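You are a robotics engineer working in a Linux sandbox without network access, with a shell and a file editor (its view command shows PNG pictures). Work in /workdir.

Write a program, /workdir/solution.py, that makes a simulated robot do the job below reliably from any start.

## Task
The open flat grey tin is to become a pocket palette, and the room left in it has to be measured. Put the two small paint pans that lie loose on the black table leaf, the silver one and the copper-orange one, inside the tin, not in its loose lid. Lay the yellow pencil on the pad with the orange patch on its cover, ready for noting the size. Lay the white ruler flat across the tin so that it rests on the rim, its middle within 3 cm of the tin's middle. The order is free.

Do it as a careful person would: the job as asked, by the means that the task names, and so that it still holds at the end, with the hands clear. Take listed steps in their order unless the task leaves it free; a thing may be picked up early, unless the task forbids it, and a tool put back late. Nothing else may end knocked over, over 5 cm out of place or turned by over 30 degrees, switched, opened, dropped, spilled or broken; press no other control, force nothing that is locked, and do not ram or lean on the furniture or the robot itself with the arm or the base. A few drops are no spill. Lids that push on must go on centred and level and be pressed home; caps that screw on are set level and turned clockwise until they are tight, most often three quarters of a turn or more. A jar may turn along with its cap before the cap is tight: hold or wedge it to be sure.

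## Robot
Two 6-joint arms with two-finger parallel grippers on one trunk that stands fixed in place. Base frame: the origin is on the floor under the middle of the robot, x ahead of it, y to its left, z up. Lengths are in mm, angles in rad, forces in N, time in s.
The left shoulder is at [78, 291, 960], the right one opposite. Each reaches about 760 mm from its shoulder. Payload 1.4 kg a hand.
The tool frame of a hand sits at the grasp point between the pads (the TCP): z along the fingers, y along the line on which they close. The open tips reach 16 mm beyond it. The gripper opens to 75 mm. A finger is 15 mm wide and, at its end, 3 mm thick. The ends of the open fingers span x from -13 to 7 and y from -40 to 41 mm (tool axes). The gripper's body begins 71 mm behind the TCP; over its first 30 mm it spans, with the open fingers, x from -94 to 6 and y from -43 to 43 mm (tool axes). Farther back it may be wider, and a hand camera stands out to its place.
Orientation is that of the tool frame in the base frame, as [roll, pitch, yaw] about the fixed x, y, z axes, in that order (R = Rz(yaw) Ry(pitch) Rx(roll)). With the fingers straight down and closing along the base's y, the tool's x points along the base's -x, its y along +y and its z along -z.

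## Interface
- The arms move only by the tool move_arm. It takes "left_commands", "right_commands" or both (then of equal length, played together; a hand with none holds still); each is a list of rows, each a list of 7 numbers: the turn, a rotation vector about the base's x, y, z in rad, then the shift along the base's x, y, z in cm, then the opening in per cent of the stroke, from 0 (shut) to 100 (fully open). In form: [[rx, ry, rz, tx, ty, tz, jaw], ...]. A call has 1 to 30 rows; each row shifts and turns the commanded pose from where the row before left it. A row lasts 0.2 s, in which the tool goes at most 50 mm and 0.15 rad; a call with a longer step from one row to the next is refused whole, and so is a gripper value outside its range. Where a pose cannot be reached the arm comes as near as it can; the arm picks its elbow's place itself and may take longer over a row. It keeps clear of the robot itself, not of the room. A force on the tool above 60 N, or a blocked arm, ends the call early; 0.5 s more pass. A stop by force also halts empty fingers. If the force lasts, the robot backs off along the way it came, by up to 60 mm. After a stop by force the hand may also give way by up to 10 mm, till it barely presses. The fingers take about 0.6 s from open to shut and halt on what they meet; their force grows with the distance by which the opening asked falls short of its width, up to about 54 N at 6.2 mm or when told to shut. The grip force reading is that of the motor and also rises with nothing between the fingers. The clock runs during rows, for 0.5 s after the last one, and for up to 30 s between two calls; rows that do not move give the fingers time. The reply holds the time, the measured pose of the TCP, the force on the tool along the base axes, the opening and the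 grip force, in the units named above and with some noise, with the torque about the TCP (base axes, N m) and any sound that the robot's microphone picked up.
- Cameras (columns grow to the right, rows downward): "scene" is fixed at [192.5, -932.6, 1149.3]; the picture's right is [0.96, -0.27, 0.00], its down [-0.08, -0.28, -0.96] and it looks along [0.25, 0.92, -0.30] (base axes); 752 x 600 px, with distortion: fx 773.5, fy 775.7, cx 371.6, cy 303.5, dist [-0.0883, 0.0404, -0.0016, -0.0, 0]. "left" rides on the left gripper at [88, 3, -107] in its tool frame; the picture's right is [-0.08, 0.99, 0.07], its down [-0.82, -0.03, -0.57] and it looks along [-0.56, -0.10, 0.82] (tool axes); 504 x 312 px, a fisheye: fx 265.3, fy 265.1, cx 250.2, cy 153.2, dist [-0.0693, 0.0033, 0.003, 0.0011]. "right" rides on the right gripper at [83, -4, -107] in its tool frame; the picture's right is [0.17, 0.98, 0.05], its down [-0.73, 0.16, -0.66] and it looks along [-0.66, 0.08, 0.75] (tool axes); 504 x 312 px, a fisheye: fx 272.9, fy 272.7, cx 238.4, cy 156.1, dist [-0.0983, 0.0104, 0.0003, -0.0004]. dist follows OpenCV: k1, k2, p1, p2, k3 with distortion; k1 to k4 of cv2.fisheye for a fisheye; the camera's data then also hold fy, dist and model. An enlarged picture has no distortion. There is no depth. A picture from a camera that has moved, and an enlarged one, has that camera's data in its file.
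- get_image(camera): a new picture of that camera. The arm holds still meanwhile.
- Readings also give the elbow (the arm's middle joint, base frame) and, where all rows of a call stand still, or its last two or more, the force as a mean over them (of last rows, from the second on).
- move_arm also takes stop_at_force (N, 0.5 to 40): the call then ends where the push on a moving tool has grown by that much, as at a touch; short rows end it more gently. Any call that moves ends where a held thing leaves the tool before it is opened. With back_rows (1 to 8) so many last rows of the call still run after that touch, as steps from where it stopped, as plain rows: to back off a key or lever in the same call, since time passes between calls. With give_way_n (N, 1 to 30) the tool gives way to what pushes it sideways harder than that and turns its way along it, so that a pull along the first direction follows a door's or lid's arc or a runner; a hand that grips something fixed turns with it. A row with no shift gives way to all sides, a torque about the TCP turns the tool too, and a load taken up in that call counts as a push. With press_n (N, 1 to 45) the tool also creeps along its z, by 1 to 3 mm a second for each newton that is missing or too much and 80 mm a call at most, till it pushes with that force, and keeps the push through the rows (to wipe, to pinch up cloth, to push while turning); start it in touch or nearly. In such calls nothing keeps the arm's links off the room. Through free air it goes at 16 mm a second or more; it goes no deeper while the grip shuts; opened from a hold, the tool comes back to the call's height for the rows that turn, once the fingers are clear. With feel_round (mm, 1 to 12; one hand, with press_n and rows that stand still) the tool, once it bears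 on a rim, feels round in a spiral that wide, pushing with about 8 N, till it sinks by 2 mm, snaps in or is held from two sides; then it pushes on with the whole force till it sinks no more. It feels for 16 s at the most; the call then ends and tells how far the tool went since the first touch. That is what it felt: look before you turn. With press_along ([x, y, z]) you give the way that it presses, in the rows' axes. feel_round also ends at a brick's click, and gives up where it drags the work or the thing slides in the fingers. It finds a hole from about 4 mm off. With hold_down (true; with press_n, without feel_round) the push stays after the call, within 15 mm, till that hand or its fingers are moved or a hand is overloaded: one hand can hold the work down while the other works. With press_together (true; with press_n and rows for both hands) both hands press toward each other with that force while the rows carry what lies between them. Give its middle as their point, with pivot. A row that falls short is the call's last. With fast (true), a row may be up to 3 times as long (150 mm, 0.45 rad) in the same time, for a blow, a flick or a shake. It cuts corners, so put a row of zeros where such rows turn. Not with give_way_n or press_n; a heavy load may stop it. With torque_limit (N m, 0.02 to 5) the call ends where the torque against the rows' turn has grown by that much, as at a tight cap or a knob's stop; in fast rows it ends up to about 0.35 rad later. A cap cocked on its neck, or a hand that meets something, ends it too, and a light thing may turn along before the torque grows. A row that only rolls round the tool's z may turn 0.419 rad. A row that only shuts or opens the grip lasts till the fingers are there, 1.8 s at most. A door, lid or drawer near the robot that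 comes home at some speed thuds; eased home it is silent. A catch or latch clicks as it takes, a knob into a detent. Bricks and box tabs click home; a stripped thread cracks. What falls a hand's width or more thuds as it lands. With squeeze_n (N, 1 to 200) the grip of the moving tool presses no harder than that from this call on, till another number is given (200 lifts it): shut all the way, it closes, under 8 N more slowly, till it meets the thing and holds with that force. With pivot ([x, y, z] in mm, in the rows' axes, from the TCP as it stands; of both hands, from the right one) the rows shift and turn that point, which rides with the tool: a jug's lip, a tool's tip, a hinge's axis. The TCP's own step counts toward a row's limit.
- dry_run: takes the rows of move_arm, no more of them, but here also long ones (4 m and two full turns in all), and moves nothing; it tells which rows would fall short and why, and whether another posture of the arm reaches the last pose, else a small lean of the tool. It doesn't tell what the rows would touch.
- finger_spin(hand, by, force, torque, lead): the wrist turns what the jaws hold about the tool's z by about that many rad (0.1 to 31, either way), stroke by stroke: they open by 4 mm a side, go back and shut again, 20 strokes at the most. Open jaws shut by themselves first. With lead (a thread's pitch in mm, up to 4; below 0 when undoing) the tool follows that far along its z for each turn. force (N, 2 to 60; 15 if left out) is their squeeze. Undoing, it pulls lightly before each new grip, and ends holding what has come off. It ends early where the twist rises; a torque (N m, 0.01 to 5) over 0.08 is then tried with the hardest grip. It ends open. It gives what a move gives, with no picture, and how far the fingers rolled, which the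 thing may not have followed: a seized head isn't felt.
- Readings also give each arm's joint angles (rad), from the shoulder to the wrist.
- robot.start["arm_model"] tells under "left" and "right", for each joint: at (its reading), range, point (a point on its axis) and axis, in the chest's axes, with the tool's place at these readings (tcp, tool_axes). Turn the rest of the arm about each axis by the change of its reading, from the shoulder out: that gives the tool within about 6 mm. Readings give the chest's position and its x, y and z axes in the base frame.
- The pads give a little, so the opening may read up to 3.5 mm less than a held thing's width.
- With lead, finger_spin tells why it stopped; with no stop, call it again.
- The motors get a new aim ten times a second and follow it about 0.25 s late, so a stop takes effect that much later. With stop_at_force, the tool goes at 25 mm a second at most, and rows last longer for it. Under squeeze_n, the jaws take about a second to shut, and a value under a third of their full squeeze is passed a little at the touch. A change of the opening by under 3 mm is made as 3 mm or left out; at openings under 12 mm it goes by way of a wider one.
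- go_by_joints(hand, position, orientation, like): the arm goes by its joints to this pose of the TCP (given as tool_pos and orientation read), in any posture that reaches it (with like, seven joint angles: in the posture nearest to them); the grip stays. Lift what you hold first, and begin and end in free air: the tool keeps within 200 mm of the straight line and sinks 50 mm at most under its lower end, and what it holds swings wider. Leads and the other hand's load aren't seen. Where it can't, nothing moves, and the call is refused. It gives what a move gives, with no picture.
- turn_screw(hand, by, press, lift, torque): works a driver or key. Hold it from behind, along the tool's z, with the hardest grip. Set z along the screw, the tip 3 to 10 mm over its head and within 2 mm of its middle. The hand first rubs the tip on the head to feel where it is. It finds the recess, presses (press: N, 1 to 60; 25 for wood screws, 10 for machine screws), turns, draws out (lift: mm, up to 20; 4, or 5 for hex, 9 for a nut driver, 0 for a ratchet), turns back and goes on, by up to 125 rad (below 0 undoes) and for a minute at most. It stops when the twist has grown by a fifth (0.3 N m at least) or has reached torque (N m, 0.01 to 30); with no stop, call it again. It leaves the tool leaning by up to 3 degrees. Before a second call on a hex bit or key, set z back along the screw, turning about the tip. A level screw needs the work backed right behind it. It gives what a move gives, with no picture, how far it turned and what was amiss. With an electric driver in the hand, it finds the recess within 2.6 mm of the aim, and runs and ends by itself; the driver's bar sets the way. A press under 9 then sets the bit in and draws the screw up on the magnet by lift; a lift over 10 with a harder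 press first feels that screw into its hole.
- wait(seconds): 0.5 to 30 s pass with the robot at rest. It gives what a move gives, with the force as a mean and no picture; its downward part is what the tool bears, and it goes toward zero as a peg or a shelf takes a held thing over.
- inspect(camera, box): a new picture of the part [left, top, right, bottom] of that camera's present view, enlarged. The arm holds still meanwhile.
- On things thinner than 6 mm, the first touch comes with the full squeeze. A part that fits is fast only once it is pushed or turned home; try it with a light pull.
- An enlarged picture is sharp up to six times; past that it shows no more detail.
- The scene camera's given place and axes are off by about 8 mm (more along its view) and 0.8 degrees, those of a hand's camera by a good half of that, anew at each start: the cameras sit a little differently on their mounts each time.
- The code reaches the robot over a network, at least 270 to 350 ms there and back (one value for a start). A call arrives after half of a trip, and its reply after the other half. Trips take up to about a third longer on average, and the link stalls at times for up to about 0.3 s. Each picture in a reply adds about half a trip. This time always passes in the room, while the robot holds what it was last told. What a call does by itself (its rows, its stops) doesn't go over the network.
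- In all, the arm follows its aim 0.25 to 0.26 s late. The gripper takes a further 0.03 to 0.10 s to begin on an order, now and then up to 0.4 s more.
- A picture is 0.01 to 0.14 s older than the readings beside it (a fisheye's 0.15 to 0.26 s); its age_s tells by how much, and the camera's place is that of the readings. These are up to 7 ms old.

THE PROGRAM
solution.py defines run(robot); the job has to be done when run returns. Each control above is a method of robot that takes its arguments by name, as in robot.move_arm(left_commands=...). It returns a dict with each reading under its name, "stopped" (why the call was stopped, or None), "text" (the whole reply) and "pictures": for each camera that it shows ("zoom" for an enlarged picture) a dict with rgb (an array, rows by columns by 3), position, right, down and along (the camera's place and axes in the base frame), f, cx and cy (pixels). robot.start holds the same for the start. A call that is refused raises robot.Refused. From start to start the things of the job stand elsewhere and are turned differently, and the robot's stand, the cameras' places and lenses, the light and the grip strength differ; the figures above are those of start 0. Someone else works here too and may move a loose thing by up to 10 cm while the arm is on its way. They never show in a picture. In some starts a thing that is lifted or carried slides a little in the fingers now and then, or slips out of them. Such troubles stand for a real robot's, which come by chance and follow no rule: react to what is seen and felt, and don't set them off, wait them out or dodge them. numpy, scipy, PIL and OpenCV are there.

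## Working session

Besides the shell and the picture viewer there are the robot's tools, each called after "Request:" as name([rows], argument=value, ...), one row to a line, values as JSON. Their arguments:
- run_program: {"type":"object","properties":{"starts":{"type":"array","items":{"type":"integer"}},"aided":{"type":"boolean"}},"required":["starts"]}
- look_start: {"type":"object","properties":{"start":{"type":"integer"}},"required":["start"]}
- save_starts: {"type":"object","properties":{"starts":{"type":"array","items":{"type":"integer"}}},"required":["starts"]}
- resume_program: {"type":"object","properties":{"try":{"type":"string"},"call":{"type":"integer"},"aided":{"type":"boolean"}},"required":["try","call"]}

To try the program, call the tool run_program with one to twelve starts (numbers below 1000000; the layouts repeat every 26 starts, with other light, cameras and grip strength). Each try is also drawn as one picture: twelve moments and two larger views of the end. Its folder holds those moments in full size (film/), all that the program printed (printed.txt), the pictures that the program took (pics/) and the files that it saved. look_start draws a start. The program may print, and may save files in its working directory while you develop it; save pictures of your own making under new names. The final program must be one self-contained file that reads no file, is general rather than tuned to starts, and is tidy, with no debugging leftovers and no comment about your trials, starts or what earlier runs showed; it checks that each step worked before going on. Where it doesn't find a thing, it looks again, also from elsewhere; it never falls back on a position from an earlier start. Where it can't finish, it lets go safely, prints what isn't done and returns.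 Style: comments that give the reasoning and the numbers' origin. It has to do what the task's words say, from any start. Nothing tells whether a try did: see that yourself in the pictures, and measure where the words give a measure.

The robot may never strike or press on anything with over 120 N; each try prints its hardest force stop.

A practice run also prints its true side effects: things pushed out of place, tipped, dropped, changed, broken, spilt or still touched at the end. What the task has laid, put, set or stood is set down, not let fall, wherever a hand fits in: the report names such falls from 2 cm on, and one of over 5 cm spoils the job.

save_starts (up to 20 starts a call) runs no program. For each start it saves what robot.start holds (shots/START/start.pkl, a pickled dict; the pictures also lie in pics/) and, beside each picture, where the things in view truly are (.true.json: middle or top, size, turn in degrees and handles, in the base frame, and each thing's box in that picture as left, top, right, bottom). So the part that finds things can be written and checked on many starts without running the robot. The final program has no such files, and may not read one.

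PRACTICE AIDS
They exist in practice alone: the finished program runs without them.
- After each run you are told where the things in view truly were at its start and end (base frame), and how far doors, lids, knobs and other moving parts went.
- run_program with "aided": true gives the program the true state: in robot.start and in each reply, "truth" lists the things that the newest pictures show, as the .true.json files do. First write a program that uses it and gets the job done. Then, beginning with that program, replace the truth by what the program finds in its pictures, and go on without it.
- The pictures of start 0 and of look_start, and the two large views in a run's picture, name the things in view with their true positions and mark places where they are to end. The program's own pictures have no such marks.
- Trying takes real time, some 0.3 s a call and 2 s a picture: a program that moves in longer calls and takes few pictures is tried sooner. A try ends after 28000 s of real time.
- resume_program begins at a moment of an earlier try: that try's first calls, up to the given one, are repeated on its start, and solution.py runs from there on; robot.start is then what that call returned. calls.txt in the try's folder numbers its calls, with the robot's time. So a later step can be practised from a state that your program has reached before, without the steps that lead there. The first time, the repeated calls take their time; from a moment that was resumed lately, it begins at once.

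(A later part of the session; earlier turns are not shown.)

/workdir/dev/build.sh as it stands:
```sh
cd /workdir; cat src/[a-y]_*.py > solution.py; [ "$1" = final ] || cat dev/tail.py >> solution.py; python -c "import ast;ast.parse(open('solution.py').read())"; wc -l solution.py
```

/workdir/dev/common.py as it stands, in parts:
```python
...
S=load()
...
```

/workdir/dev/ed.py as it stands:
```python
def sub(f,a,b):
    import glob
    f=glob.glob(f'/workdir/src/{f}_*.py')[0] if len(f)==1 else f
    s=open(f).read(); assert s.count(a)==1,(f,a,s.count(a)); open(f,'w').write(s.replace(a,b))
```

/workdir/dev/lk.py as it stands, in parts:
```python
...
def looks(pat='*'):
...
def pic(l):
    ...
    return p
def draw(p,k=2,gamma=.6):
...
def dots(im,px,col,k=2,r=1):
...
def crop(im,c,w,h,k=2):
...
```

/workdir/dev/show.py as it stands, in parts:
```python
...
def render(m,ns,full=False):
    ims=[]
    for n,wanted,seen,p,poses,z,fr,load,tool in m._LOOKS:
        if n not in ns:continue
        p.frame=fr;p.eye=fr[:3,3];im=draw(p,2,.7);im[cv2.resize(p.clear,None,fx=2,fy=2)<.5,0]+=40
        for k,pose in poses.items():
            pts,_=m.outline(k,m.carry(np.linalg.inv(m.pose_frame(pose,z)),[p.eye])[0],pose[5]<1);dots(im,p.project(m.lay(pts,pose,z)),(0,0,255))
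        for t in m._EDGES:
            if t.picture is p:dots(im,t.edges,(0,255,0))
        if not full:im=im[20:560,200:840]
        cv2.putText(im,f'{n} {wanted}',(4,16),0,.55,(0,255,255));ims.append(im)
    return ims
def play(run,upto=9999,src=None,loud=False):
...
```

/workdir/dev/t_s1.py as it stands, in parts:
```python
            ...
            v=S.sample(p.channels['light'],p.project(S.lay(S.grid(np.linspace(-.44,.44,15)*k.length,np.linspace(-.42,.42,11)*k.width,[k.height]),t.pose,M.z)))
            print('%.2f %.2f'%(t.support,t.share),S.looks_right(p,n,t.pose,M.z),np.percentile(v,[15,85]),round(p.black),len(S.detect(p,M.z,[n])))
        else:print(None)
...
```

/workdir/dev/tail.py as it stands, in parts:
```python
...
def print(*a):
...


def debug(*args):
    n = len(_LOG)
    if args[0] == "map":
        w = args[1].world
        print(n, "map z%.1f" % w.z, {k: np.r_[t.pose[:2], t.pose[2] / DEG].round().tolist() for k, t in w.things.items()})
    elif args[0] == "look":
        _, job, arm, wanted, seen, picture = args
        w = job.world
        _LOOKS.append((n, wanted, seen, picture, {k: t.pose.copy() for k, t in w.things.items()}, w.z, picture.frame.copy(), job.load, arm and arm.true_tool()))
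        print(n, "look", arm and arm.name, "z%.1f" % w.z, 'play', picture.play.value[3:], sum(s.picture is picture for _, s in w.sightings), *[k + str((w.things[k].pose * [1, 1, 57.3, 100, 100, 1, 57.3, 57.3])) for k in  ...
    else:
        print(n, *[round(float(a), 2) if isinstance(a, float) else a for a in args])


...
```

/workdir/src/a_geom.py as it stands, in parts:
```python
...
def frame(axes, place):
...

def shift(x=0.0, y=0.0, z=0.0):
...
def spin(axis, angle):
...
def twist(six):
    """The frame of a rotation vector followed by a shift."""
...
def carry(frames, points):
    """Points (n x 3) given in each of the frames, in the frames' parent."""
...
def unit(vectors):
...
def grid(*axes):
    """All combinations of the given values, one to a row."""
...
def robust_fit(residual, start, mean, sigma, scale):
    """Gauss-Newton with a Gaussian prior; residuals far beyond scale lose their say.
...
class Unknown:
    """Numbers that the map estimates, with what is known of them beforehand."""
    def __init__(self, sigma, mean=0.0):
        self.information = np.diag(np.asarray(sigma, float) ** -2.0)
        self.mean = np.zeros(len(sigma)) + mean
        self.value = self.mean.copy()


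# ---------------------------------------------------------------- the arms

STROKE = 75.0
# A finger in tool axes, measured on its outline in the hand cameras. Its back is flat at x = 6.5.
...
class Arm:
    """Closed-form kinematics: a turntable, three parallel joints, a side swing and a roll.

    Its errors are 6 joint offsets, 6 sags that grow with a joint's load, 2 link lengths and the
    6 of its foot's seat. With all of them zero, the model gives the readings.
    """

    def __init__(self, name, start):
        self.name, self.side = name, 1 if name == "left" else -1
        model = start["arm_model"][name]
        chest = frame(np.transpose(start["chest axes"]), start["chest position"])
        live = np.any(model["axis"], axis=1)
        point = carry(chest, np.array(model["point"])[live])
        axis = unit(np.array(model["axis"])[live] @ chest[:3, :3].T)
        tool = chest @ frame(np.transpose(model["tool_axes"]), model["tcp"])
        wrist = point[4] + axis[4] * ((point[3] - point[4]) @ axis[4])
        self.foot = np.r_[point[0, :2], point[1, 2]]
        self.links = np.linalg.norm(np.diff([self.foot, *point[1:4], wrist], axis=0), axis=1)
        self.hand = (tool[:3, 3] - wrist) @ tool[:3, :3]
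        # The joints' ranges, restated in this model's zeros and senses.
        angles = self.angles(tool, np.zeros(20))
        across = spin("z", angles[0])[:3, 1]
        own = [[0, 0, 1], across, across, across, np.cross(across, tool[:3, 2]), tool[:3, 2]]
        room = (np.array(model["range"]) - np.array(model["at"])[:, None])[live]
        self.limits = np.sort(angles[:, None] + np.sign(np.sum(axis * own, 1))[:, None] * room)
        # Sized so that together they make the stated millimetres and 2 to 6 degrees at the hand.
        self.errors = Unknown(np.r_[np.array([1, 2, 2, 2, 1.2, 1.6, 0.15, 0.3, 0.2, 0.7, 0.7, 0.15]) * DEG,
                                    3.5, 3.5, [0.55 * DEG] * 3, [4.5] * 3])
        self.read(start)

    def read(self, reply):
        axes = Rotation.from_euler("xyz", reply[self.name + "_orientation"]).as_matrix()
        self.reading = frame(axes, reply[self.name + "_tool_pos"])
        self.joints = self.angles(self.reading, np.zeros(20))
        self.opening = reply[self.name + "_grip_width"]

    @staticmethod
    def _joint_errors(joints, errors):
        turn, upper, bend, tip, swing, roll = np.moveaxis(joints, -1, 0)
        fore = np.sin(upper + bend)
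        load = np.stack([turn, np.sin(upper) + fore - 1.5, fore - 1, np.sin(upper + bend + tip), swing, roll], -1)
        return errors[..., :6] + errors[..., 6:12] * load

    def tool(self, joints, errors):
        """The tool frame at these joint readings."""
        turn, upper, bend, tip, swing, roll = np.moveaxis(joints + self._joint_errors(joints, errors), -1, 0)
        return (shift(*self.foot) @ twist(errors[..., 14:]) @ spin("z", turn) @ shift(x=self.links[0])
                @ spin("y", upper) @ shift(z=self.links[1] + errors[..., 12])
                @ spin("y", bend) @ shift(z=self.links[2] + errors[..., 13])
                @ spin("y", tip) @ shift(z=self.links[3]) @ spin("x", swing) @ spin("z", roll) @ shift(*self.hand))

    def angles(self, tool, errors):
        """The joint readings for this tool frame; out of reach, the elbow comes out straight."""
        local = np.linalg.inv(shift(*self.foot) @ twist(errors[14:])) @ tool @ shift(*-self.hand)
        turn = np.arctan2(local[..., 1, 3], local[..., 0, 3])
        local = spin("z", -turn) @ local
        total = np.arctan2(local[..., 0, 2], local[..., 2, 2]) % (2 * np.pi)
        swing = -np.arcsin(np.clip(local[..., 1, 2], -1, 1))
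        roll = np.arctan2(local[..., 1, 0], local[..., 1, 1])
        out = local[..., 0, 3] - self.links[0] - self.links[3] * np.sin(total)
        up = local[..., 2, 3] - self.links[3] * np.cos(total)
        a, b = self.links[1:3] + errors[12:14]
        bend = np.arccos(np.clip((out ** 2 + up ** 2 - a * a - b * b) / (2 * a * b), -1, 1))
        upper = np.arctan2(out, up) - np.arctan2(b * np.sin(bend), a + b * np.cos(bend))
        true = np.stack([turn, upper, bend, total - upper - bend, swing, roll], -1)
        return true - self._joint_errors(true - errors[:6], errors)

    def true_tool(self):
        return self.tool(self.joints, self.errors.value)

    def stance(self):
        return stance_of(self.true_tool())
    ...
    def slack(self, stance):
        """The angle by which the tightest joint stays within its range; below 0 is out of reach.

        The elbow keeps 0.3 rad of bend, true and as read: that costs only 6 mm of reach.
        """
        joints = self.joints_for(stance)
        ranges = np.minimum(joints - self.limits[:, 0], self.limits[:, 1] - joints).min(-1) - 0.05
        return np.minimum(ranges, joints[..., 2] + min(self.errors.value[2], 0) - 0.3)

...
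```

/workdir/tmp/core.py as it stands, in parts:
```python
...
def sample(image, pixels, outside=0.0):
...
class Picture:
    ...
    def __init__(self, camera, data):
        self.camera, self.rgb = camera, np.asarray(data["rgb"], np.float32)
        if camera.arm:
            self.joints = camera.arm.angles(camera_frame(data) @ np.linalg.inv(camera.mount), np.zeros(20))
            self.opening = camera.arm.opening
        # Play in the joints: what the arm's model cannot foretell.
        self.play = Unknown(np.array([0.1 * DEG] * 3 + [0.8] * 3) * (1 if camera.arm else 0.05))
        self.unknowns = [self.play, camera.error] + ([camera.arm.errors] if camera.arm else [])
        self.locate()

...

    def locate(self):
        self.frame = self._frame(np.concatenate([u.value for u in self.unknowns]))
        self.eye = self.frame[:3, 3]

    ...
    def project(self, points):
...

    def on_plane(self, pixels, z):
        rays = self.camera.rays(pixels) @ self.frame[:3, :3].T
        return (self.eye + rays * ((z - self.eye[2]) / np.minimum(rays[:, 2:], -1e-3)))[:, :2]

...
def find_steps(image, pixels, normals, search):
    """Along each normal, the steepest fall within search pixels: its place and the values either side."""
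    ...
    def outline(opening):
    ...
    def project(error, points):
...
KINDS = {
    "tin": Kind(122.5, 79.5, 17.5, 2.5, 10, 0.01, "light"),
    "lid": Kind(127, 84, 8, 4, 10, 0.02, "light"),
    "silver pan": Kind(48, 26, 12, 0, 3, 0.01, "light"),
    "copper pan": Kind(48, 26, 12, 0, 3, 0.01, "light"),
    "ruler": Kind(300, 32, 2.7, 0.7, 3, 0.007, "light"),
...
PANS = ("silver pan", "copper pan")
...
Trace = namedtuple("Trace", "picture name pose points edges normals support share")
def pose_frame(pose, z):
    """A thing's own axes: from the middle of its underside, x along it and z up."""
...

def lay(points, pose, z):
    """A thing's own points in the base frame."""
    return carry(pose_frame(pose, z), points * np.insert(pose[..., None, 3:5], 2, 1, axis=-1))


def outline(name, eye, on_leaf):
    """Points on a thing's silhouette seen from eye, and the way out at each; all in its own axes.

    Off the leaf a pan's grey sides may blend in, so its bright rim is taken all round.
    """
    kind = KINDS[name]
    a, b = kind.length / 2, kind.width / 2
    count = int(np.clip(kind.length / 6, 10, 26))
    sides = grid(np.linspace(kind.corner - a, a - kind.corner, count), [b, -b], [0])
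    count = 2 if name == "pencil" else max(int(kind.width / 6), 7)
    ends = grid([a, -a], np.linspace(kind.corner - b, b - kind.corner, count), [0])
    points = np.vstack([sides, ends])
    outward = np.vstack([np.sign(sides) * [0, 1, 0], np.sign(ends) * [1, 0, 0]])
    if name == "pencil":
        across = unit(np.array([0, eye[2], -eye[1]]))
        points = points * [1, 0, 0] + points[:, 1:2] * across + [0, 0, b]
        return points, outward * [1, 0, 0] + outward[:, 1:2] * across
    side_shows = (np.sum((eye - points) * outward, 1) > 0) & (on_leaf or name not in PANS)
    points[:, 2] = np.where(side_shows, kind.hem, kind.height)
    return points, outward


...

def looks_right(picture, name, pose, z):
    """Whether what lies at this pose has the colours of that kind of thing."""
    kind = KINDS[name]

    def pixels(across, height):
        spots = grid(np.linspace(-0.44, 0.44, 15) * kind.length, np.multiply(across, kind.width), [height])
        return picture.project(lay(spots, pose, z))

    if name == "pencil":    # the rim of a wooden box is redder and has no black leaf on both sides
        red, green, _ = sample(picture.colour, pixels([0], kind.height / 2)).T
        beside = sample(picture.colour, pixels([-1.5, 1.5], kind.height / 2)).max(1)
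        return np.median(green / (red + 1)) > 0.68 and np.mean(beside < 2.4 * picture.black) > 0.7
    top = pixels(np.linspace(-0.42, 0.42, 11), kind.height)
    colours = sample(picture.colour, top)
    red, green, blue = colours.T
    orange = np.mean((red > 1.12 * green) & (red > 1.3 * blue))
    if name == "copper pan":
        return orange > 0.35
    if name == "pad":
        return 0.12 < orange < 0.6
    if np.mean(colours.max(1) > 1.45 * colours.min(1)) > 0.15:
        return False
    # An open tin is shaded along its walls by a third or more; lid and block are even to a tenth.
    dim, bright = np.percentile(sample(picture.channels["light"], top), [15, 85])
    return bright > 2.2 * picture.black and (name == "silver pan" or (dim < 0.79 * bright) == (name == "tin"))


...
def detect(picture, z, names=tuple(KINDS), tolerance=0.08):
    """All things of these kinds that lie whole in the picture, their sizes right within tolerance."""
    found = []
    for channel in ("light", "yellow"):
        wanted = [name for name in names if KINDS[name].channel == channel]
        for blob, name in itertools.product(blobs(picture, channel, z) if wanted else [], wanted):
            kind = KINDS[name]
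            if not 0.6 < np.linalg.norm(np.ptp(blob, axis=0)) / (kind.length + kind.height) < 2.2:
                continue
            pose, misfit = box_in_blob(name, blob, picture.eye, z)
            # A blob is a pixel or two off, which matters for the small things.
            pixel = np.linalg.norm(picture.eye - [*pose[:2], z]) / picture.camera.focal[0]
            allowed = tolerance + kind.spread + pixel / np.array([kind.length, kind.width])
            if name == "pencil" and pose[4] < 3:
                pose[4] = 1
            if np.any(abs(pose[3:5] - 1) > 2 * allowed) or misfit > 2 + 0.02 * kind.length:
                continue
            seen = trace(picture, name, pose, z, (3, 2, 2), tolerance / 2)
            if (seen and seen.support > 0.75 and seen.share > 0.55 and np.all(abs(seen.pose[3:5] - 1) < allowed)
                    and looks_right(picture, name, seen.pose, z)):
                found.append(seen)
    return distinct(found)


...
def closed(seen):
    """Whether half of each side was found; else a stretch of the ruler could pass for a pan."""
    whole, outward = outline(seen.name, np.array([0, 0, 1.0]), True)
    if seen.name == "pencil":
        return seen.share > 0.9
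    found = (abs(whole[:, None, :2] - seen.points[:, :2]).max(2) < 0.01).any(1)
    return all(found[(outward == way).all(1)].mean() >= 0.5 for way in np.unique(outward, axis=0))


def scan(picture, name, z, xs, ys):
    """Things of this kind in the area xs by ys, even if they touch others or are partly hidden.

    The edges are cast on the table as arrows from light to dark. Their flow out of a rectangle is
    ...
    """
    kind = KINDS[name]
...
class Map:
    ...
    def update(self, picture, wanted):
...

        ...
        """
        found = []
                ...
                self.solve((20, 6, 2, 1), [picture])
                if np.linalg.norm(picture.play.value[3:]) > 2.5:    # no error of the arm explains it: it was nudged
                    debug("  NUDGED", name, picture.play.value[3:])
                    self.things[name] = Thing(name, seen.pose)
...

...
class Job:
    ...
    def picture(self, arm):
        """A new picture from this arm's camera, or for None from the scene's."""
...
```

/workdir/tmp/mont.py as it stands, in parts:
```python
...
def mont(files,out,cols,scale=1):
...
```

```bash
cd /workdir && for s in 2 4 6 9; do echo "== $s"; grep -v -e settle -e touch runs/009_start$s/dbg.txt | grep -B4 -A1 SETBACK | cut -c1-130 | grep -v "^--" | grep -v "look " ; done; echo == 3; grep -v -e settle -e touch runs/009_start3/dbg.txt | awk '$1>95' | grep -e SETB -e plan -e seek -e "flat tin" -e NUDG -e found -e gripped -e "set down"| cut -c1-110
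```

```text
== 2
90     TRUE pencil [629. -51. 798.  16.   2.] -> [630. -49. 796.  16.   9.]
92   seek pad 1.0 0.88
92   seek pencil 0.57 0.52
SETBACK the pencil did not show where expected
SETBACK the pencil is nowhere to be seen
119 plan ruler 17.59 left [180. -60.   0.   0.  42.   9.] False
== 4
46     TRUE metallic copper paint pan [ 395.  -82.  777. -107.    0.] -> [ 347. -114.  777. -106.    0.]
47   seek copper pan None None
SETBACK the copper pan did not show where expected
== 6
24 map z777.2 {'tin': [646.0, 44.0, 12.0], 'silver pan': [514.0, 15.0, 151.0], 'copper pan': [513.0, 154.0, 57.0], 'ruler': [673.0
24 plan silver pan 7.47 left [180.   0.   0.   0.  34.   9.] False
27   seek silver pan 0.5 0.5
SETBACK the silver pan did not show where expected
== 9
37     TRUE metallic silver paint pan [578. 197. 813. 102.   1.] -> [576. 197. 789. 102.   1.]
38 set down 0.42 25.2
39   seek tin 0.64 0.55
SETBACK the tin did not show where expected
40     TRUE metallic silver paint pan [576. 197. 789. 102.   1.] -> [372.   0. 805.  42.   0.]
93 place 0.32 [508.6 -63.9 810.1   0.    0.    0.4]
94     TRUE pencil [ 525. -265.  805. -147.    1.] -> [ 529.  -63.  823. -177.    2.]
95   seek pad 0.53 0.33
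SETBACK the pad did not show where expected
96     TRUE pencil [ 529.  -63.  823. -177.    2.] -> [ 525. -262.  809. -147.    1.]
== 3
SETBACK the tin did not show where expected
SETBACK the tin did not show where expected
108 found tin [646.3  24.2   1.5   1.    1.   -0.    0.    0. ]
108 plan silver pan 7.33 left [180.   0.   0.   0.  42.   9.] False
111   seek silver pan 1.0 1.0
118   seek silver pan 0.94 0.94
120 gripped 24.8
124   seek tin 0.97 0.88
131     TRUE grey flat tin [649.  19. 793.  -4.   0.] -> [657.  15. 793.  -6.   0.]
132 set down 0.79 24.8
133   seek tin 0.49 0.33
SETBACK the tin did not show where expected
134     TRUE grey flat tin [657.  15. 793.  -6.   0.] -> [604.  12. 793.   2.   0.]
135     TRUE grey flat tin [604.  12. 793.   2.   0.] -> [607.   6. 793.   5.   0.]
SETBACK the tin is nowhere to be seen
166 plan pencil 11.04 right [  0.  -15.  -25.2  -5.7  38.    9. ] False
169   seek pencil 0.96 0.96
171   seek pencil 0.92 0.75
174 gripped 5.5
178   seek pad 0.5 0.48
SETBACK the pad did not show where expected
195 found pad [ 673.6 -131.3    0.2    1.     1.     0.    -0.    -0. ]
195 plan pencil 7.73 right [  0.  -15.  -12.6   0.   38.    9. ] False
198   seek pencil 0.58 0.58
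SETBACK the pencil did not show where expected
204 found pencil [ 739.7 -279.4    0.7    0.9    1.    -0.    -0.     0. ]
204 plan pencil 19.95 right [  0.  -45.  -25.2  -5.7  42.    9. ] False
206   seek pencil 0.9 0.9
209   seek pencil 0.92 0.75
212 gripped 5.2
216   seek pad 0.58 0.54
SETBACK the pad did not show where expected
SETBACK the tin is nowhere to be seen
```

```bash
cd /workdir && sed -i 's/im\[cv2.resize(p.clear,None,fx=2,fy=2)<.5,0\]+=40/im[cv2.resize(p.clear,None,fx=2,fy=2)<.5,0]|=96/' dev/show.py && python dev/show.py 009_start2:92 009_start6:27 009_start9:39,95 009_start3:178,198
```

```text
(no output)
```

View /workdir/tmp/h.png

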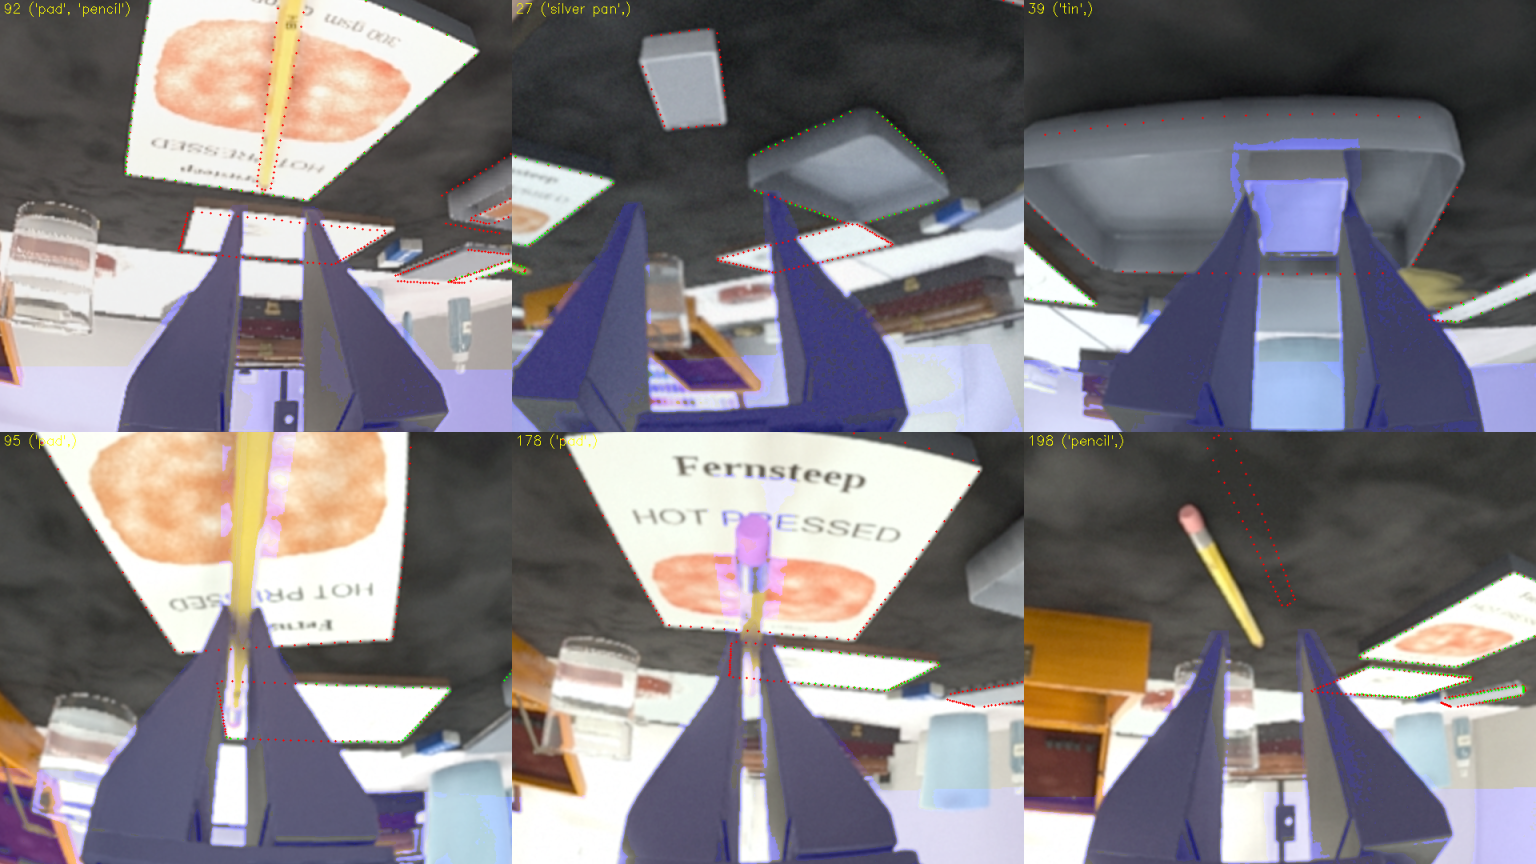

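```bash
cd /workdir && awk '$1>=166 && $1<=184 || $1>=204 && $1<=222' runs/009_start3/dbg.txt | cut -c1-150 | grep -v seek; awk '$1>=124 && $1<=135' runs/009_start3/dbg.txt | cut -c1-150 | grep -v seek
```

```text
166 look left z783.2 play [ 0.6 -0.1  0.1] 2
166 plan pencil 11.04 right [  0.  -15.  -25.2  -5.7  38.    9. ] False
169 look right z784.0 play [ 0.4 -0.2  0.2] 2 pencil[ 666.4 -298.8   70.2   94.6   99.3    0.     0.    -0. ]
170   settle [ 0.   0.5  0.4  0.1  0.3 -0. ]
171 look right z784.0 play [ 0.9 -0.4  0.3] 5 pencil[ 667.3 -298.6   70.2   94.4   98.6    0.     0.     0. ]
173   touch [ 0.6 -0.5  1.1  0.1 -0.   0.3] 0.01
174     TRUE pencil [ 669. -302.  788.   70.    0.] -> [ 678. -303.  789.   46.   18.]
174 gripped 5.5
175     TRUE pencil [ 678. -303.  789.   46.   18.] -> [ 676. -303.  809.   45.   18.]
176 look right z784.0 play [0.2 0.1 0.1] 2
176 place 0.43 [ 652.6 -134.5  815.     0.2   -0.1    0.7]
177     TRUE pencil [ 676. -303.  809.   45.   18.] -> [ 679. -132.  829.   13.   17.]
178 look right z784.0 play [ 0.3 -0.4  0.3] 1
179     TRUE pencil [ 679. -132.  829.   13.   17.] -> [ 678. -298.  821.   45.   17.]
180     TRUE pencil [ 678. -298.  821.   45.   17.] -> [ 677. -301.  790.   45.   17.]
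181     TRUE pencil [ 677. -301.  790.   45.   17.] -> [ 677. -302.  788.   45.   17.]
181   touch [-1.6 -0.9 -0.1  0.1  0.1 -0. ] -1.78
182   touch [-1.6 -0.9 -0.1  0.1  0.1 -0. ] 0.0
204 look right z783.2 play [-0.8 -0.2 -0.2] 2
204 found pencil [ 739.7 -279.4    0.7    0.9    1.    -0.    -0.     0. ]
204 plan pencil 19.95 right [  0.  -45.  -25.2  -5.7  42.    9. ] False
206 look right z782.6 play [ 0.5  0.7 -0.4] 4 pencil[ 740.8 -278.3   41.9   91.5   99.4   -0.    -0.     0. ]
207   settle [-1.3 -2.   0.  -0.2 -0.  -0. ]
208   settle [-0.1  0.7 -0.2 -0.  -0.1  0. ]
209 look right z782.1 play [ 0.5  1.1 -0.1] 3 pencil[ 742.6 -276.9   41.9   92.3   98.8   -0.    -0.     0. ]
211   touch [-2.5  0.6  1.3  0.   0.2 -1.2] -0.22
212     TRUE pencil [ 735. -283.  788.   42.    0.] -> [ 747. -297.  788.   16.   15.]
212 gripped 5.2
213     TRUE pencil [ 747. -297.  788.   16.   15.] -> [ 743. -298.  809.   16.   16.]
214 look right z782.2 play [0. 0. 0.] 0
214 place 0.05 [ 623.5 -127.6  812.7   -0.    -0.1    0.7]
215     TRUE pencil [ 743. -298.  809.   16.   16.] -> [ 669. -131.  822.   -1.   15.]
216 look right z782.3 play [ 0.2 -0.4  0.5] 1
217     TRUE pencil [ 669. -131.  822.   -1.   15.] -> [ 746. -294.  820.   16.   15.]
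218     TRUE pencil [ 746. -294.  820.   16.   15.] -> [ 745. -294.  789.   17.   16.]
219     TRUE pencil [ 745. -294.  789.   17.   16.] -> [ 748. -294.  789.   17.   15.]
219   touch [ 0.9  0.6  0.2  0.2 -0.1  0.4] -0.24
220     TRUE pencil [ 748. -294.  789.   17.   15.] -> [ 748. -295.  788.   17.   18.]
124 look left z783.6 play [0.1 0.3 0.8] 1 tin[644.9  19.3  85.9  99.5 101.1   0.    0.   -0. ]
124 place 0.37 [640.3  40.9 804.6  -0.1  -0.    0.7]
125     TRUE metallic silver paint pan [652.  45. 828.  85.   1.] -> [653.  44. 823.  86.   1.]
125   settle [-1.4 -0.9 -3.4 -0.5  0.1 -0. ]
126     TRUE metallic silver paint pan [653.  44. 823.  86.   1.] -> [650.  43. 813.  86.   1.]
126   settle [ 1.3  0.6  2.6  0.3 -0.   0. ]
127   settle [ 1.1 -1.3  1.2 -0.3 -0.5  0. ]
128     TRUE metallic silver paint pan [650.  43. 813.  86.   1.] -> [654.  41. 821.  86.   1.]
128   settle [-2.4  1.8 -2.5  0.2  0.5 -0. ]
129     TRUE metallic silver paint pan [654.  41. 821.  86.   1.] -> [646.  45. 809.  86.   2.]
129   settle [ 4.8 -2.3  4.6 -0.1 -0.9  0. ]
130     TRUE metallic silver paint pan [646.  45. 809.  86.   2.] -> [657.  40. 828.  86.   1.]
131     TRUE metallic silver paint pan [657.  40. 828.  86.   1.] -> [658.  41. 796.  86.   2.]
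131     TRUE grey flat tin [649.  19. 793.  -4.   0.] -> [657.  15. 793.  -6.   0.]
132   touch [ 6.5 -2.2  0.8 -0.2 -0.4  3. ] -0.11
132 set down 0.79 24.8
133 look left z783.7 play [0. 0. 0.] 0
134     TRUE metallic silver paint pan [658.  41. 796.  86.   2.] -> [555. -37. 815.  10.   2.]
134     TRUE grey flat tin [657.  15. 793.  -6.   0.] -> [604.  12. 793.   2.   0.]
135     TRUE metallic silver paint pan [555. -37. 815.  10.   2.] -> [567. -47. 808.   9.   2.]
135     TRUE grey flat tin [604.  12. 793.   2.   0.] -> [607.   6. 793.   5.   0.]
```

```bash
cd /workdir && cat > dev/mklooks.py <<'EOF'
# plain-data dump of every look of the given runs
import sys;sys.path.insert(0,'dev')
from show import *
for run in sys.argv[1:]:
    m,f=play(run);out=[]
    for n,wanted,seen,p,poses,z,fr,load,tool in m._LOOKS:
        d=list(f.log[n-1][2]['pictures'].values())[0]
        out.append(dict(run=run,n=n,wanted=wanted,seen=seen,data=d,poses=poses,z=z,frame=fr,load=load and (load.thing.name,load.thing.pose,load.held),tool=tool,opening=getattr(p,'opening',0),clear=p.clear>0.99,black=p.black,truth=f.log[n-1][2].get('truth')))
    pickle.dump(out,open('tmp/looks_%s.pkl'%run.split('/')[-1],'wb'))
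EOF
rm tmp/looks_007* tmp/sv*.pkl; export OMP_NUM_THREADS=1 OPENBLAS_NUM_THREADS=1; python dev/mklooks.py runs/009_start{1,2,3} & python dev/mklooks.py runs/009_start{4,6,9}; wait
python - <<'EOF'
import sys,re;sys.path.insert(0,'dev')
from ed import sub
def between(f,a,b,new):
    import glob
    f=glob.glob(f'/workdir/src/{f}_*.py')[0];s=open(f).read();i=s.index(a);j=s.index(b,i);open(f,'w').write(s[:i]+new+s[j:])
open('dev/ed.py','a').write('''def between(f,a,b,new):
    import glob
    f=glob.glob(f'/workdir/src/{f}_*.py')[0];s=open(f).read();assert s.count(a)==1,a;i=s.index(a);j=s.index(b,i);open(f,'w').write(s[:i]+new+s[j:])
''')
# ---- arm model
sub('a','''    Its errors are 6 joint offsets, 6 sags that grow with a joint's load, 2 link lengths and the
    6 of its foot's seat. With all of them zero, the model gives the readings.
    """
''','''    Its errors are the 6 of its foot's seat, 4 link lengths, 6 joint offsets and 6 x 6 rates at which
    these change with the posture, by sag and backlash. With all of them zero, it gives the readings.
    """
    AS_READ = np.zeros(52)
    USUAL_POSTURE = np.array([0, 0.7, 1.0, 1.2, 0, 0])
''')
s=open('src/a_geom.py').read().replace('np.zeros(20)','self.AS_READ');open('src/a_geom.py','w').write(s)
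between('a','        self.errors = Unknown(','        self.read(start)','''        rates = np.outer([0.35, 0.2, 0.2, 0.25, 0.25, 0.2], [1, 1, 0.7, 0.7, 2, 0.5]).ravel()
        self.errors = Unknown(np.r_[np.radians([0.3, 0.9, 0.3]), 9, 4, 5, 4, 4, 4, 4,
                                    np.radians([0.8, 1, 1, 2.7, 1.7, 1.7, *rates])])
''')
between('a','    @staticmethod\n    def _joint_errors','    def true_tool','''    def tool(self, joints, errors):
        """The tool frame at these joint readings."""
        rates = errors[..., 16:].reshape(errors.shape[:-1] + (6, 6))
        true = joints + errors[..., 10:16] + np.einsum("...ij,...j", rates, joints - self.USUAL_POSTURE)
        turn, upper, bend, tip, swing, roll = np.moveaxis(true, -1, 0)
        stub, upper_arm, forearm, wrist = np.moveaxis(self.links + errors[..., 6:10], -1, 0)
        return (shift(*self.foot) @ twist(errors) @ spin("z", turn) @ shift(x=stub)
                @ spin("y", upper) @ shift(z=upper_arm) @ spin("y", bend) @ shift(z=forearm)
                @ spin("y", tip) @ shift(z=wrist) @ spin("x", swing) @ spin("z", roll) @ shift(*self.hand))

    def angles(self, tool, errors):
        """The joint readings for this tool frame; out of reach, the elbow comes out straight."""
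        stub, a, b, wrist = self.links + errors[6:10]
        local = np.linalg.inv(shift(*self.foot) @ twist(errors)) @ tool @ shift(*-self.hand)
        turn = np.arctan2(local[..., 1, 3], local[..., 0, 3])
        local = spin("z", -turn) @ local
        total = np.arctan2(local[..., 0, 2], local[..., 2, 2]) % (2 * np.pi)
        swing = -np.arcsin(np.clip(local[..., 1, 2], -1, 1))
        roll = np.arctan2(local[..., 1, 0], local[..., 1, 1])
        out = local[..., 0, 3] - stub - wrist * np.sin(total)
        up = local[..., 2, 3] - wrist * np.cos(total)
        bend = np.arccos(np.clip((out ** 2 + up ** 2 - a * a - b * b) / (2 * a * b), -1, 1))
        upper = np.arctan2(out, up) - np.arctan2(b * np.sin(bend), a + b * np.cos(bend))
        true = np.stack([turn, upper, bend, total - upper - bend, swing, roll], -1)
        gearing = np.eye(6) + errors[16:].reshape(6, 6)
        return self.USUAL_POSTURE + (true - errors[10:16] - self.USUAL_POSTURE) @ np.linalg.inv(gearing).T

''')
sub('a','''        return np.minimum(ranges, joints[..., 2] + min(self.errors.value[2], 0) - 0.3)''','''        straight = self.errors.value[12] + (joints - self.USUAL_POSTURE) @ self.errors.value[28:34]
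        return np.minimum(ranges, joints[..., 2] + np.minimum(straight, 0) - 0.3)''')
sub('b','np.zeros(20)','Arm.AS_READ')
between('b',"        # Play in the joints",'    def locate','''        # What the arm's model cannot foretell, in its joints and as a shift. Gravity takes up all
        # backlash but the turntable's.
        self.play = Unknown(np.r_[np.radians([0.14, 0.04, 0.04, 0.06, 0.08, 0.06]), 0.5, 0.5, 0.5])
        self.unknowns = [camera.error] + ([self.play, camera.arm.errors] if camera.arm else [])
        self.locate()

    def _frame(self, values):
        if not self.camera.arm:
            return self.camera.mount @ twist(values)
        tool = self.camera.arm.tool(self.joints + values[..., 6:12], values[..., 15:])
        return frame(np.eye(3), values[..., 12:15]) @ tool @ twist(values) @ self.camera.mount

''')
sub('c','''                if np.linalg.norm(picture.play.value[3:]) > 2.5:    # no error of the arm explains it: it was nudged
                    debug("  NUDGED", name, picture.play.value[3:])''','''                if picture.play.surprise() > 5:    # no error of the arm explains it: it was nudged
                    debug("  NUDGED", name, picture.play.surprise())''')
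sub('a','''        self.value = self.mean.copy()
''','''        self.value = self.mean.copy()

    def surprise(self):
        """How many standard deviations the estimate lies from what was expected."""
        return np.sqrt((self.value - self.mean) @ self.information @ (self.value - self.mean))
''')
sub('dev/tail.py',"picture.play.value[3:]","'%.1f' % picture.play.surprise()")
# ---- seek
between('b','def outline(name, eye, on_leaf):','def looks_right','''def outline(picture, name, pose, z):
    """Points on a thing's silhouette, in its own axes, and the way out of it in the picture at each.

    Off the leaf a pan's grey sides may blend in, so its bright rim is taken all round.
    """
    kind, eye = KINDS[name], carry(np.linalg.inv(pose_frame(pose, z)), [picture.eye])[0]
    a, b = kind.length / 2, kind.width / 2
    count = int(np.clip(kind.length / 6, 10, 26))
    sides = grid(np.linspace(kind.corner - a, a - kind.corner, count), [b, -b], [0])
    count = 2 if name == "pencil" else max(int(kind.width / 6), 7)
    ends = grid([a, -a], np.linspace(kind.corner - b, b - kind.corner, count), [0])
    points = np.vstack([sides, ends])
    outward = np.vstack([np.sign(sides) * [0, 1, 0], np.sign(ends) * [1, 0, 0]])
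    along = outward[:, [1, 0, 2]]
    if name == "pencil":
        facing = np.array([[1, 0, 0], unit(np.array([0, eye[2], -eye[1]])), [0, 0, 0]])
        points, outward = points @ facing + [0, 0, b], outward @ facing
    else:
        side_shows = (np.sum((eye - points) * outward, 1) > 0) & (on_leaf(pose) or name not in PANS)
        points[:, 2] = np.where(side_shows, kind.hem, kind.height)
    pixels, ahead, beyond = (picture.project(lay(points + way, pose, z)) for way in (0, along, outward))
    normals = unit((ahead - pixels)[:, ::-1] * [1, -1])
    return points, normals * np.where(np.sum((beyond - pixels) * normals, 1, keepdims=True) < 0, -1, 1)


def trace(picture, name, pose, z, searches=(4, 3, 2), size_slack=0.005):
    """Fit the place, heading and size of a thing to the edges within so many pixels of its outline at pose.

    support is the share of the outline in plain view that was found, share that of the whole.
    """
    points, normals = outline(picture, name, pose, z)
    fitted = pose
    for search in searches:
        pixels = picture.project(lay(points, fitted, z))
        edges, found, inside, outside = find_steps(picture.channels[KINDS[name].channel], pixels, normals, search)
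        in_view = sample(picture.clear, pixels) > 0.99
        found &= in_view & (inside > (1.15 if on_leaf(pose) else 1.0) * outside + 6)
        if found.sum() < 8:
            return None

        def miss(trial):
            return np.sum((picture.project(lay(points, trial, z)) - edges) * normals, 1)[found]

        sigma = [8, 8, 0.15, size_slack, size_slack, 1e-2, 1e-4, 1e-4]
        fitted, _ = robust_fit(miss, fitted, pose, sigma, max(search / 4, 0.5))
    # The outlines are good to 0.7 mm, which is several pixels from close by.
    found[found] = abs(miss(fitted)) < np.maximum(1.5, 0.7 * picture.scale(lay(points[found], fitted, z)))
    if on_leaf(pose) and name != "pencil":    # something light before or behind an edge hides it
        in_view &= found | (outside < 2.4 * picture.black)
    return Trace(picture, name, fitted, points[found], edges[found], normals[found],
                 found.sum() / max(in_view.sum(), 1), found.mean())


def seek(picture, name, pose, z, reach):
    """Trace a thing that lies within reach (mm) of pose; the whole outline decides where, not single edges.

    Poses on a coarse and then a fine grid are scored by the share of the outline that is light
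    within and dark without, sampled two thirds of a step from it. Hidden points count for a third.
    """
    kind = KINDS[name]
    for step, count in ((3, reach // 3), (1, 2)):
        shifts, few = np.arange(-count, count + 1) * step, np.arange(-2, 3) * step
        trials = grid(shifts, shifts, few * min(1.4 / kind.length, 0.02), few)
        points, normals = outline(picture, name, pose, z)
        frames = shift(*trials[:, [0, 1, 3]].T) @ pose_frame(pose, z) @ spin("z", trials[:, 2])
        pixels = picture.project(carry(frames, points * [*pose[3:5], 1]))
        aside = normals * np.maximum(0.67 * step * picture.scale(lay(points, pose, z)), 1.5)[:, None]
        inside, outside = (sample(picture.channels[kind.channel], pixels + way * aside) for way in (-1, 1))
        contrast = np.tanh((inside - outside) / (0.25 * outside + 10)).clip(0)
        if on_leaf(pose):    # the tin's floor also stands out from its walls, but they are not black
            contrast *= (2.2 - outside / picture.black).clip(0.3, 1)
        score = np.where(sample(picture.clear, pixels) > 0.99, contrast, 1 / 3).mean(1)
        best = trials[np.argmax(score - np.sum((trials / [150, 150, 1, 30]) ** 2, 1))]
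        pose, z = np.r_[pose[:3] + best[:3], pose[3:]], z + best[3]
    return trace(picture, name, pose, z)


''')
sub('b','''def lay(points''','''def on_leaf(pose):
    return pose[5] < 1


def lay(points''')
sub('b','''    def on_plane(''','''    def scale(self, points):
        """Pixels to the millimetre at these points."""
        return self.camera.focal[0] / np.linalg.norm(points - self.eye, axis=-1)

    def on_plane(''')
sub('b','''            pixel = np.linalg.norm(picture.eye - [*pose[:2], z]) / picture.camera.focal[0]
''','''            pixel = 1 / picture.scale(np.r_[pose[:2], z])
''')
between('b','    whole, outward = outline(','def scan(','''    kind = KINDS[seen.name]
    if seen.name == "pencil":
        return seen.share > 0.9
    sides = np.trunc(seen.points[:, :2] / [kind.length, kind.width] * 2.01) @ [1, 2]
    return all(np.sum(sides == side) >= 4 for side in (-2, -1, 1, 2))


''')
sub('b','Whether half of each side was found','Whether some of each side was found')
EOF
cat > dev/t_l1.py <<'EOF'
from lk import *
ims=[];good={};rng=np.random.default_rng(0)
for l in looks(sys.argv[1] if len(sys.argv)>1 else '*'):
    for w in l['wanted']:
        p=pic(l);p.clear=l['clear'].astype(np.float32);pose=l['poses'][w].copy();z=l['z']
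        if w!='pencil':pose[3:5]=1
        t0=time.time();ts=[S.seek(p,w,pose+np.r_[rng.normal(0,4,2),rng.normal(0,.01),np.zeros(5)],z+rng.normal(0,2),18) for _ in range(3)];dt=(time.time()-t0)/3
        t=min(ts,key=lambda t:t.support if t else 0)
        if t and t.support>.85 and t.share>.35: good.setdefault(w,[]).append(t.support);continue
        im=draw(p);pts,_=S.outline(p,w,pose,z);dots(im,p.project(S.lay(pts,pose,z)),(0,0,255))
        if t:dots(im,t.edges,(0,255,0),r=2)
        print(l['run'][-2:],l['n'],w,round(p.black),[t and '%.2f %.2f'%(t.support,t.share) for t in ts])
        im=crop(im,p.project(np.array([[*pose[:2],z]]))[0],620,380);cv2.putText(im,'%s %d %s'%(l['run'][-2:],l['n'],w),(4,16),0,.6,(0,255,255));ims.append(im)
print({k:(len(v),round(np.mean(v),2)) for k,v in good.items()},dt)
if ims:mont(ims[:12],'tmp/h.png',3,.8)
EOF
sed -i "s/pts,_=m.outline(k,m.carry(np.linalg.inv(m.pose_frame(pose,z)),\[p.eye\])\[0\],pose\[5\]<1)/pts,_=m.outline(p,k,pose,z)/" dev/show.py
python dev/t_l1.py
```

```text
t1 55 copper pan 39 ['1.00 1.00', '0.79 0.79', '1.00 1.00']
t2 64 tin 48 ['0.78 0.48', '0.93 0.58', '0.89 0.64']
t2 67 copper pan 36 ['0.71 0.71', '1.00 1.00', '0.76 0.76']
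t2 92 pencil 44 ['0.88 0.88', '0.81 0.81', '0.87 0.81']
t2 136 tin 58 ['0.75 0.41', '0.82 0.42', '0.85 0.44']
t3 51 tin 47 ['0.55 0.42', '0.49 0.38', '0.60 0.45']
t3 92 tin 56 ['0.53 0.42', '0.62 0.45', '0.57 0.44']
t3 133 tin 48 ['0.65 0.45', '0.70 0.47', '0.53 0.39']
t3 198 pencil 53 ['0.44 0.44', '0.52 0.52', '0.56 0.56']
t3 209 pencil 47 ['0.95 0.77', '0.95 0.79', '0.79 0.65']
t4 47 copper pan 42 [None, None, None]
t6 45 tin 46 ['0.67 0.47', '0.74 0.52', '0.59 0.41']
t6 68 tin 45 ['0.73 0.58', '0.74 0.59', '0.75 0.59']
t6 114 ruler 36 ['0.71 0.45', '0.72 0.47', '0.71 0.45']
t9 80 tin 44 ['0.83 0.74', '0.83 0.74', '0.83 0.74']
t9 138 pencil 41 ['0.61 0.48', '0.68 0.56', '0.70 0.58']
t9 154 tin 50 ['0.78 0.47', '0.78 0.47', '0.78 0.47']
{'silver pan': (24, np.float64(0.98)), 'tin': (44, np.float64(0.98)), 'copper pan': (14, np.float64(0.98)), 'pencil': (18, np.float64(0.96)), 'pad': (18, np.float64(1.0)), 'ruler': (14, np.float64(0.98))} 0.04389111200968424
```

View /workdir/tmp/h.png

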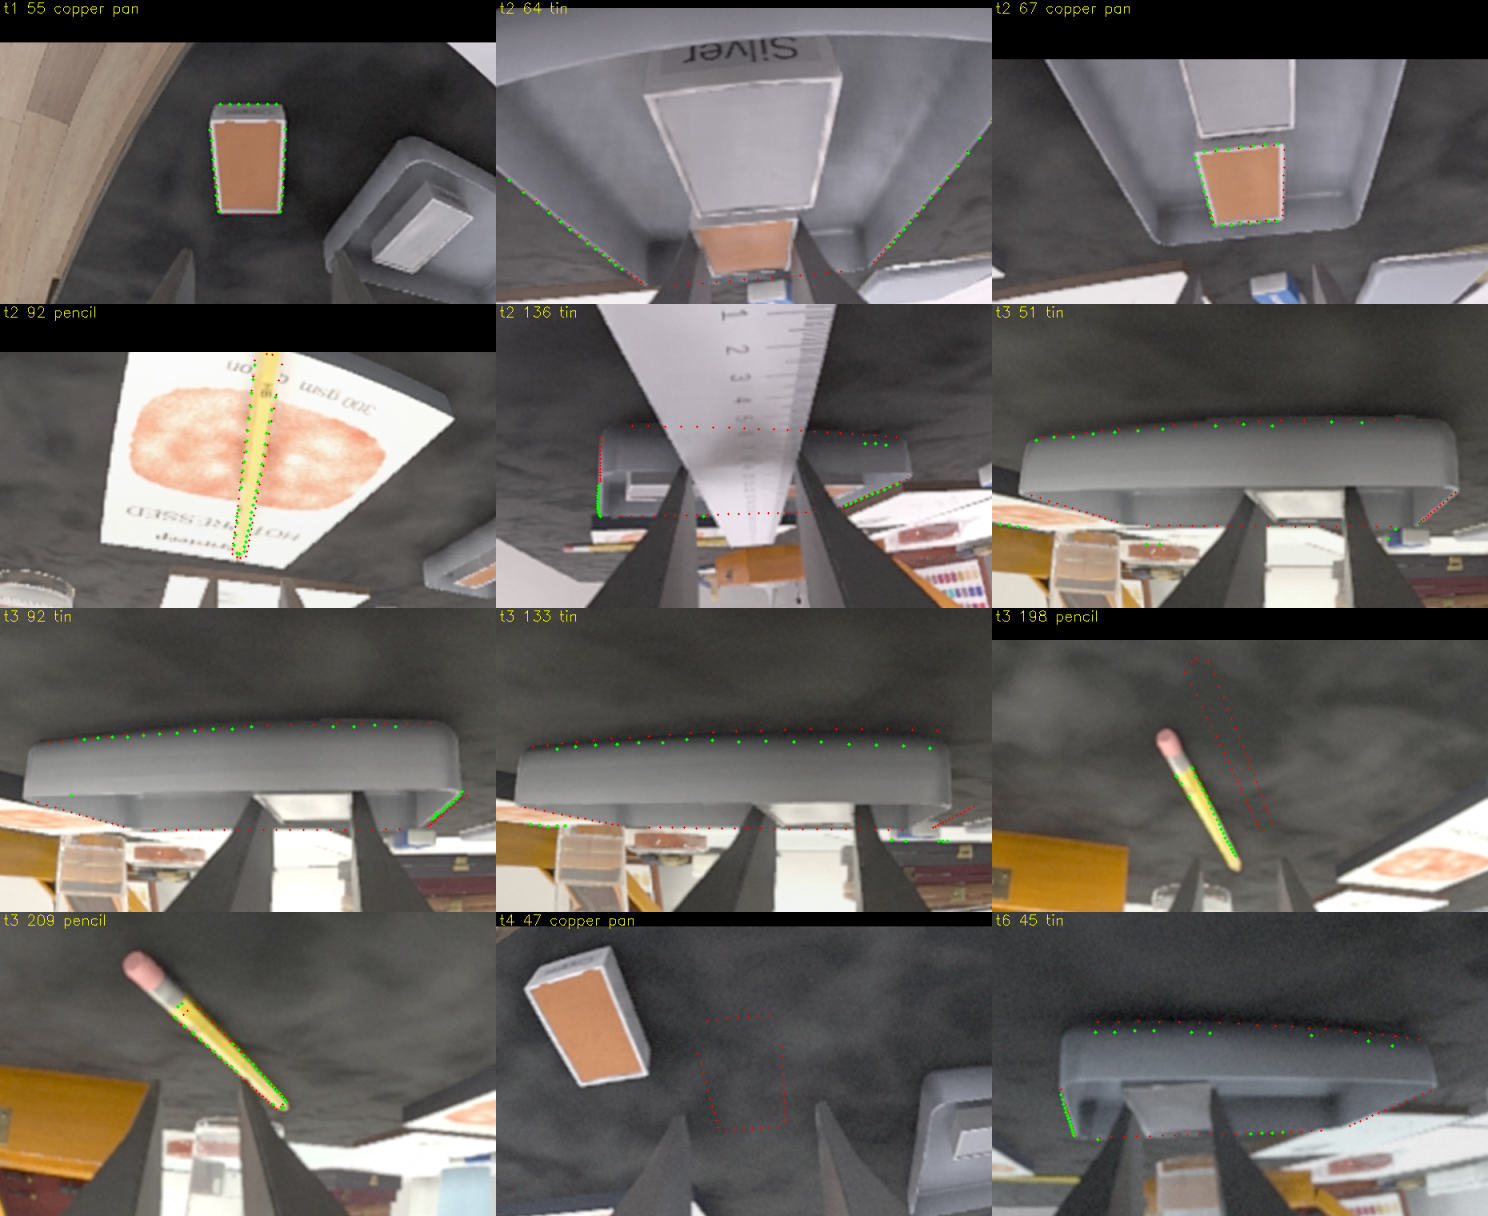

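```bash
cd /workdir && python - <<'EOF'
import sys;sys.path.insert(0,'dev')
from ed import *
sub('b','''    return trace(picture, name, pose, z)
''','''    return trace(picture, name, pose, z, size_slack=0.015)
''')
sub('dev/t_l1.py',"    for w in l['wanted']:\n","    if l['load'] and l['tool'][2,3]-l['z']<39:continue\n    for w in l['wanted']:\n")
EOF
python dev/t_l1.py
```

```text
t2 45 silver pan 34 ['0.79 0.79', '1.00 1.00', '1.00 1.00']
t3 198 pencil 53 ['0.58 0.58', '0.56 0.56', '0.58 0.58']
t4 47 copper pan 42 [None, None, None]
t6 114 ruler 36 ['0.71 0.45', '0.71 0.45', '0.71 0.45']
t9 138 pencil 41 ['0.83 0.71', '0.80 0.67', '0.70 0.58']
{'silver pan': (23, np.float64(0.98)), 'tin': (34, np.float64(0.98)), 'copper pan': (16, np.float64(1.0)), 'pencil': (20, np.float64(0.97)), 'pad': (13, np.float64(1.0)), 'ruler': (14, np.float64(0.98))} 0.04799882570902506
```

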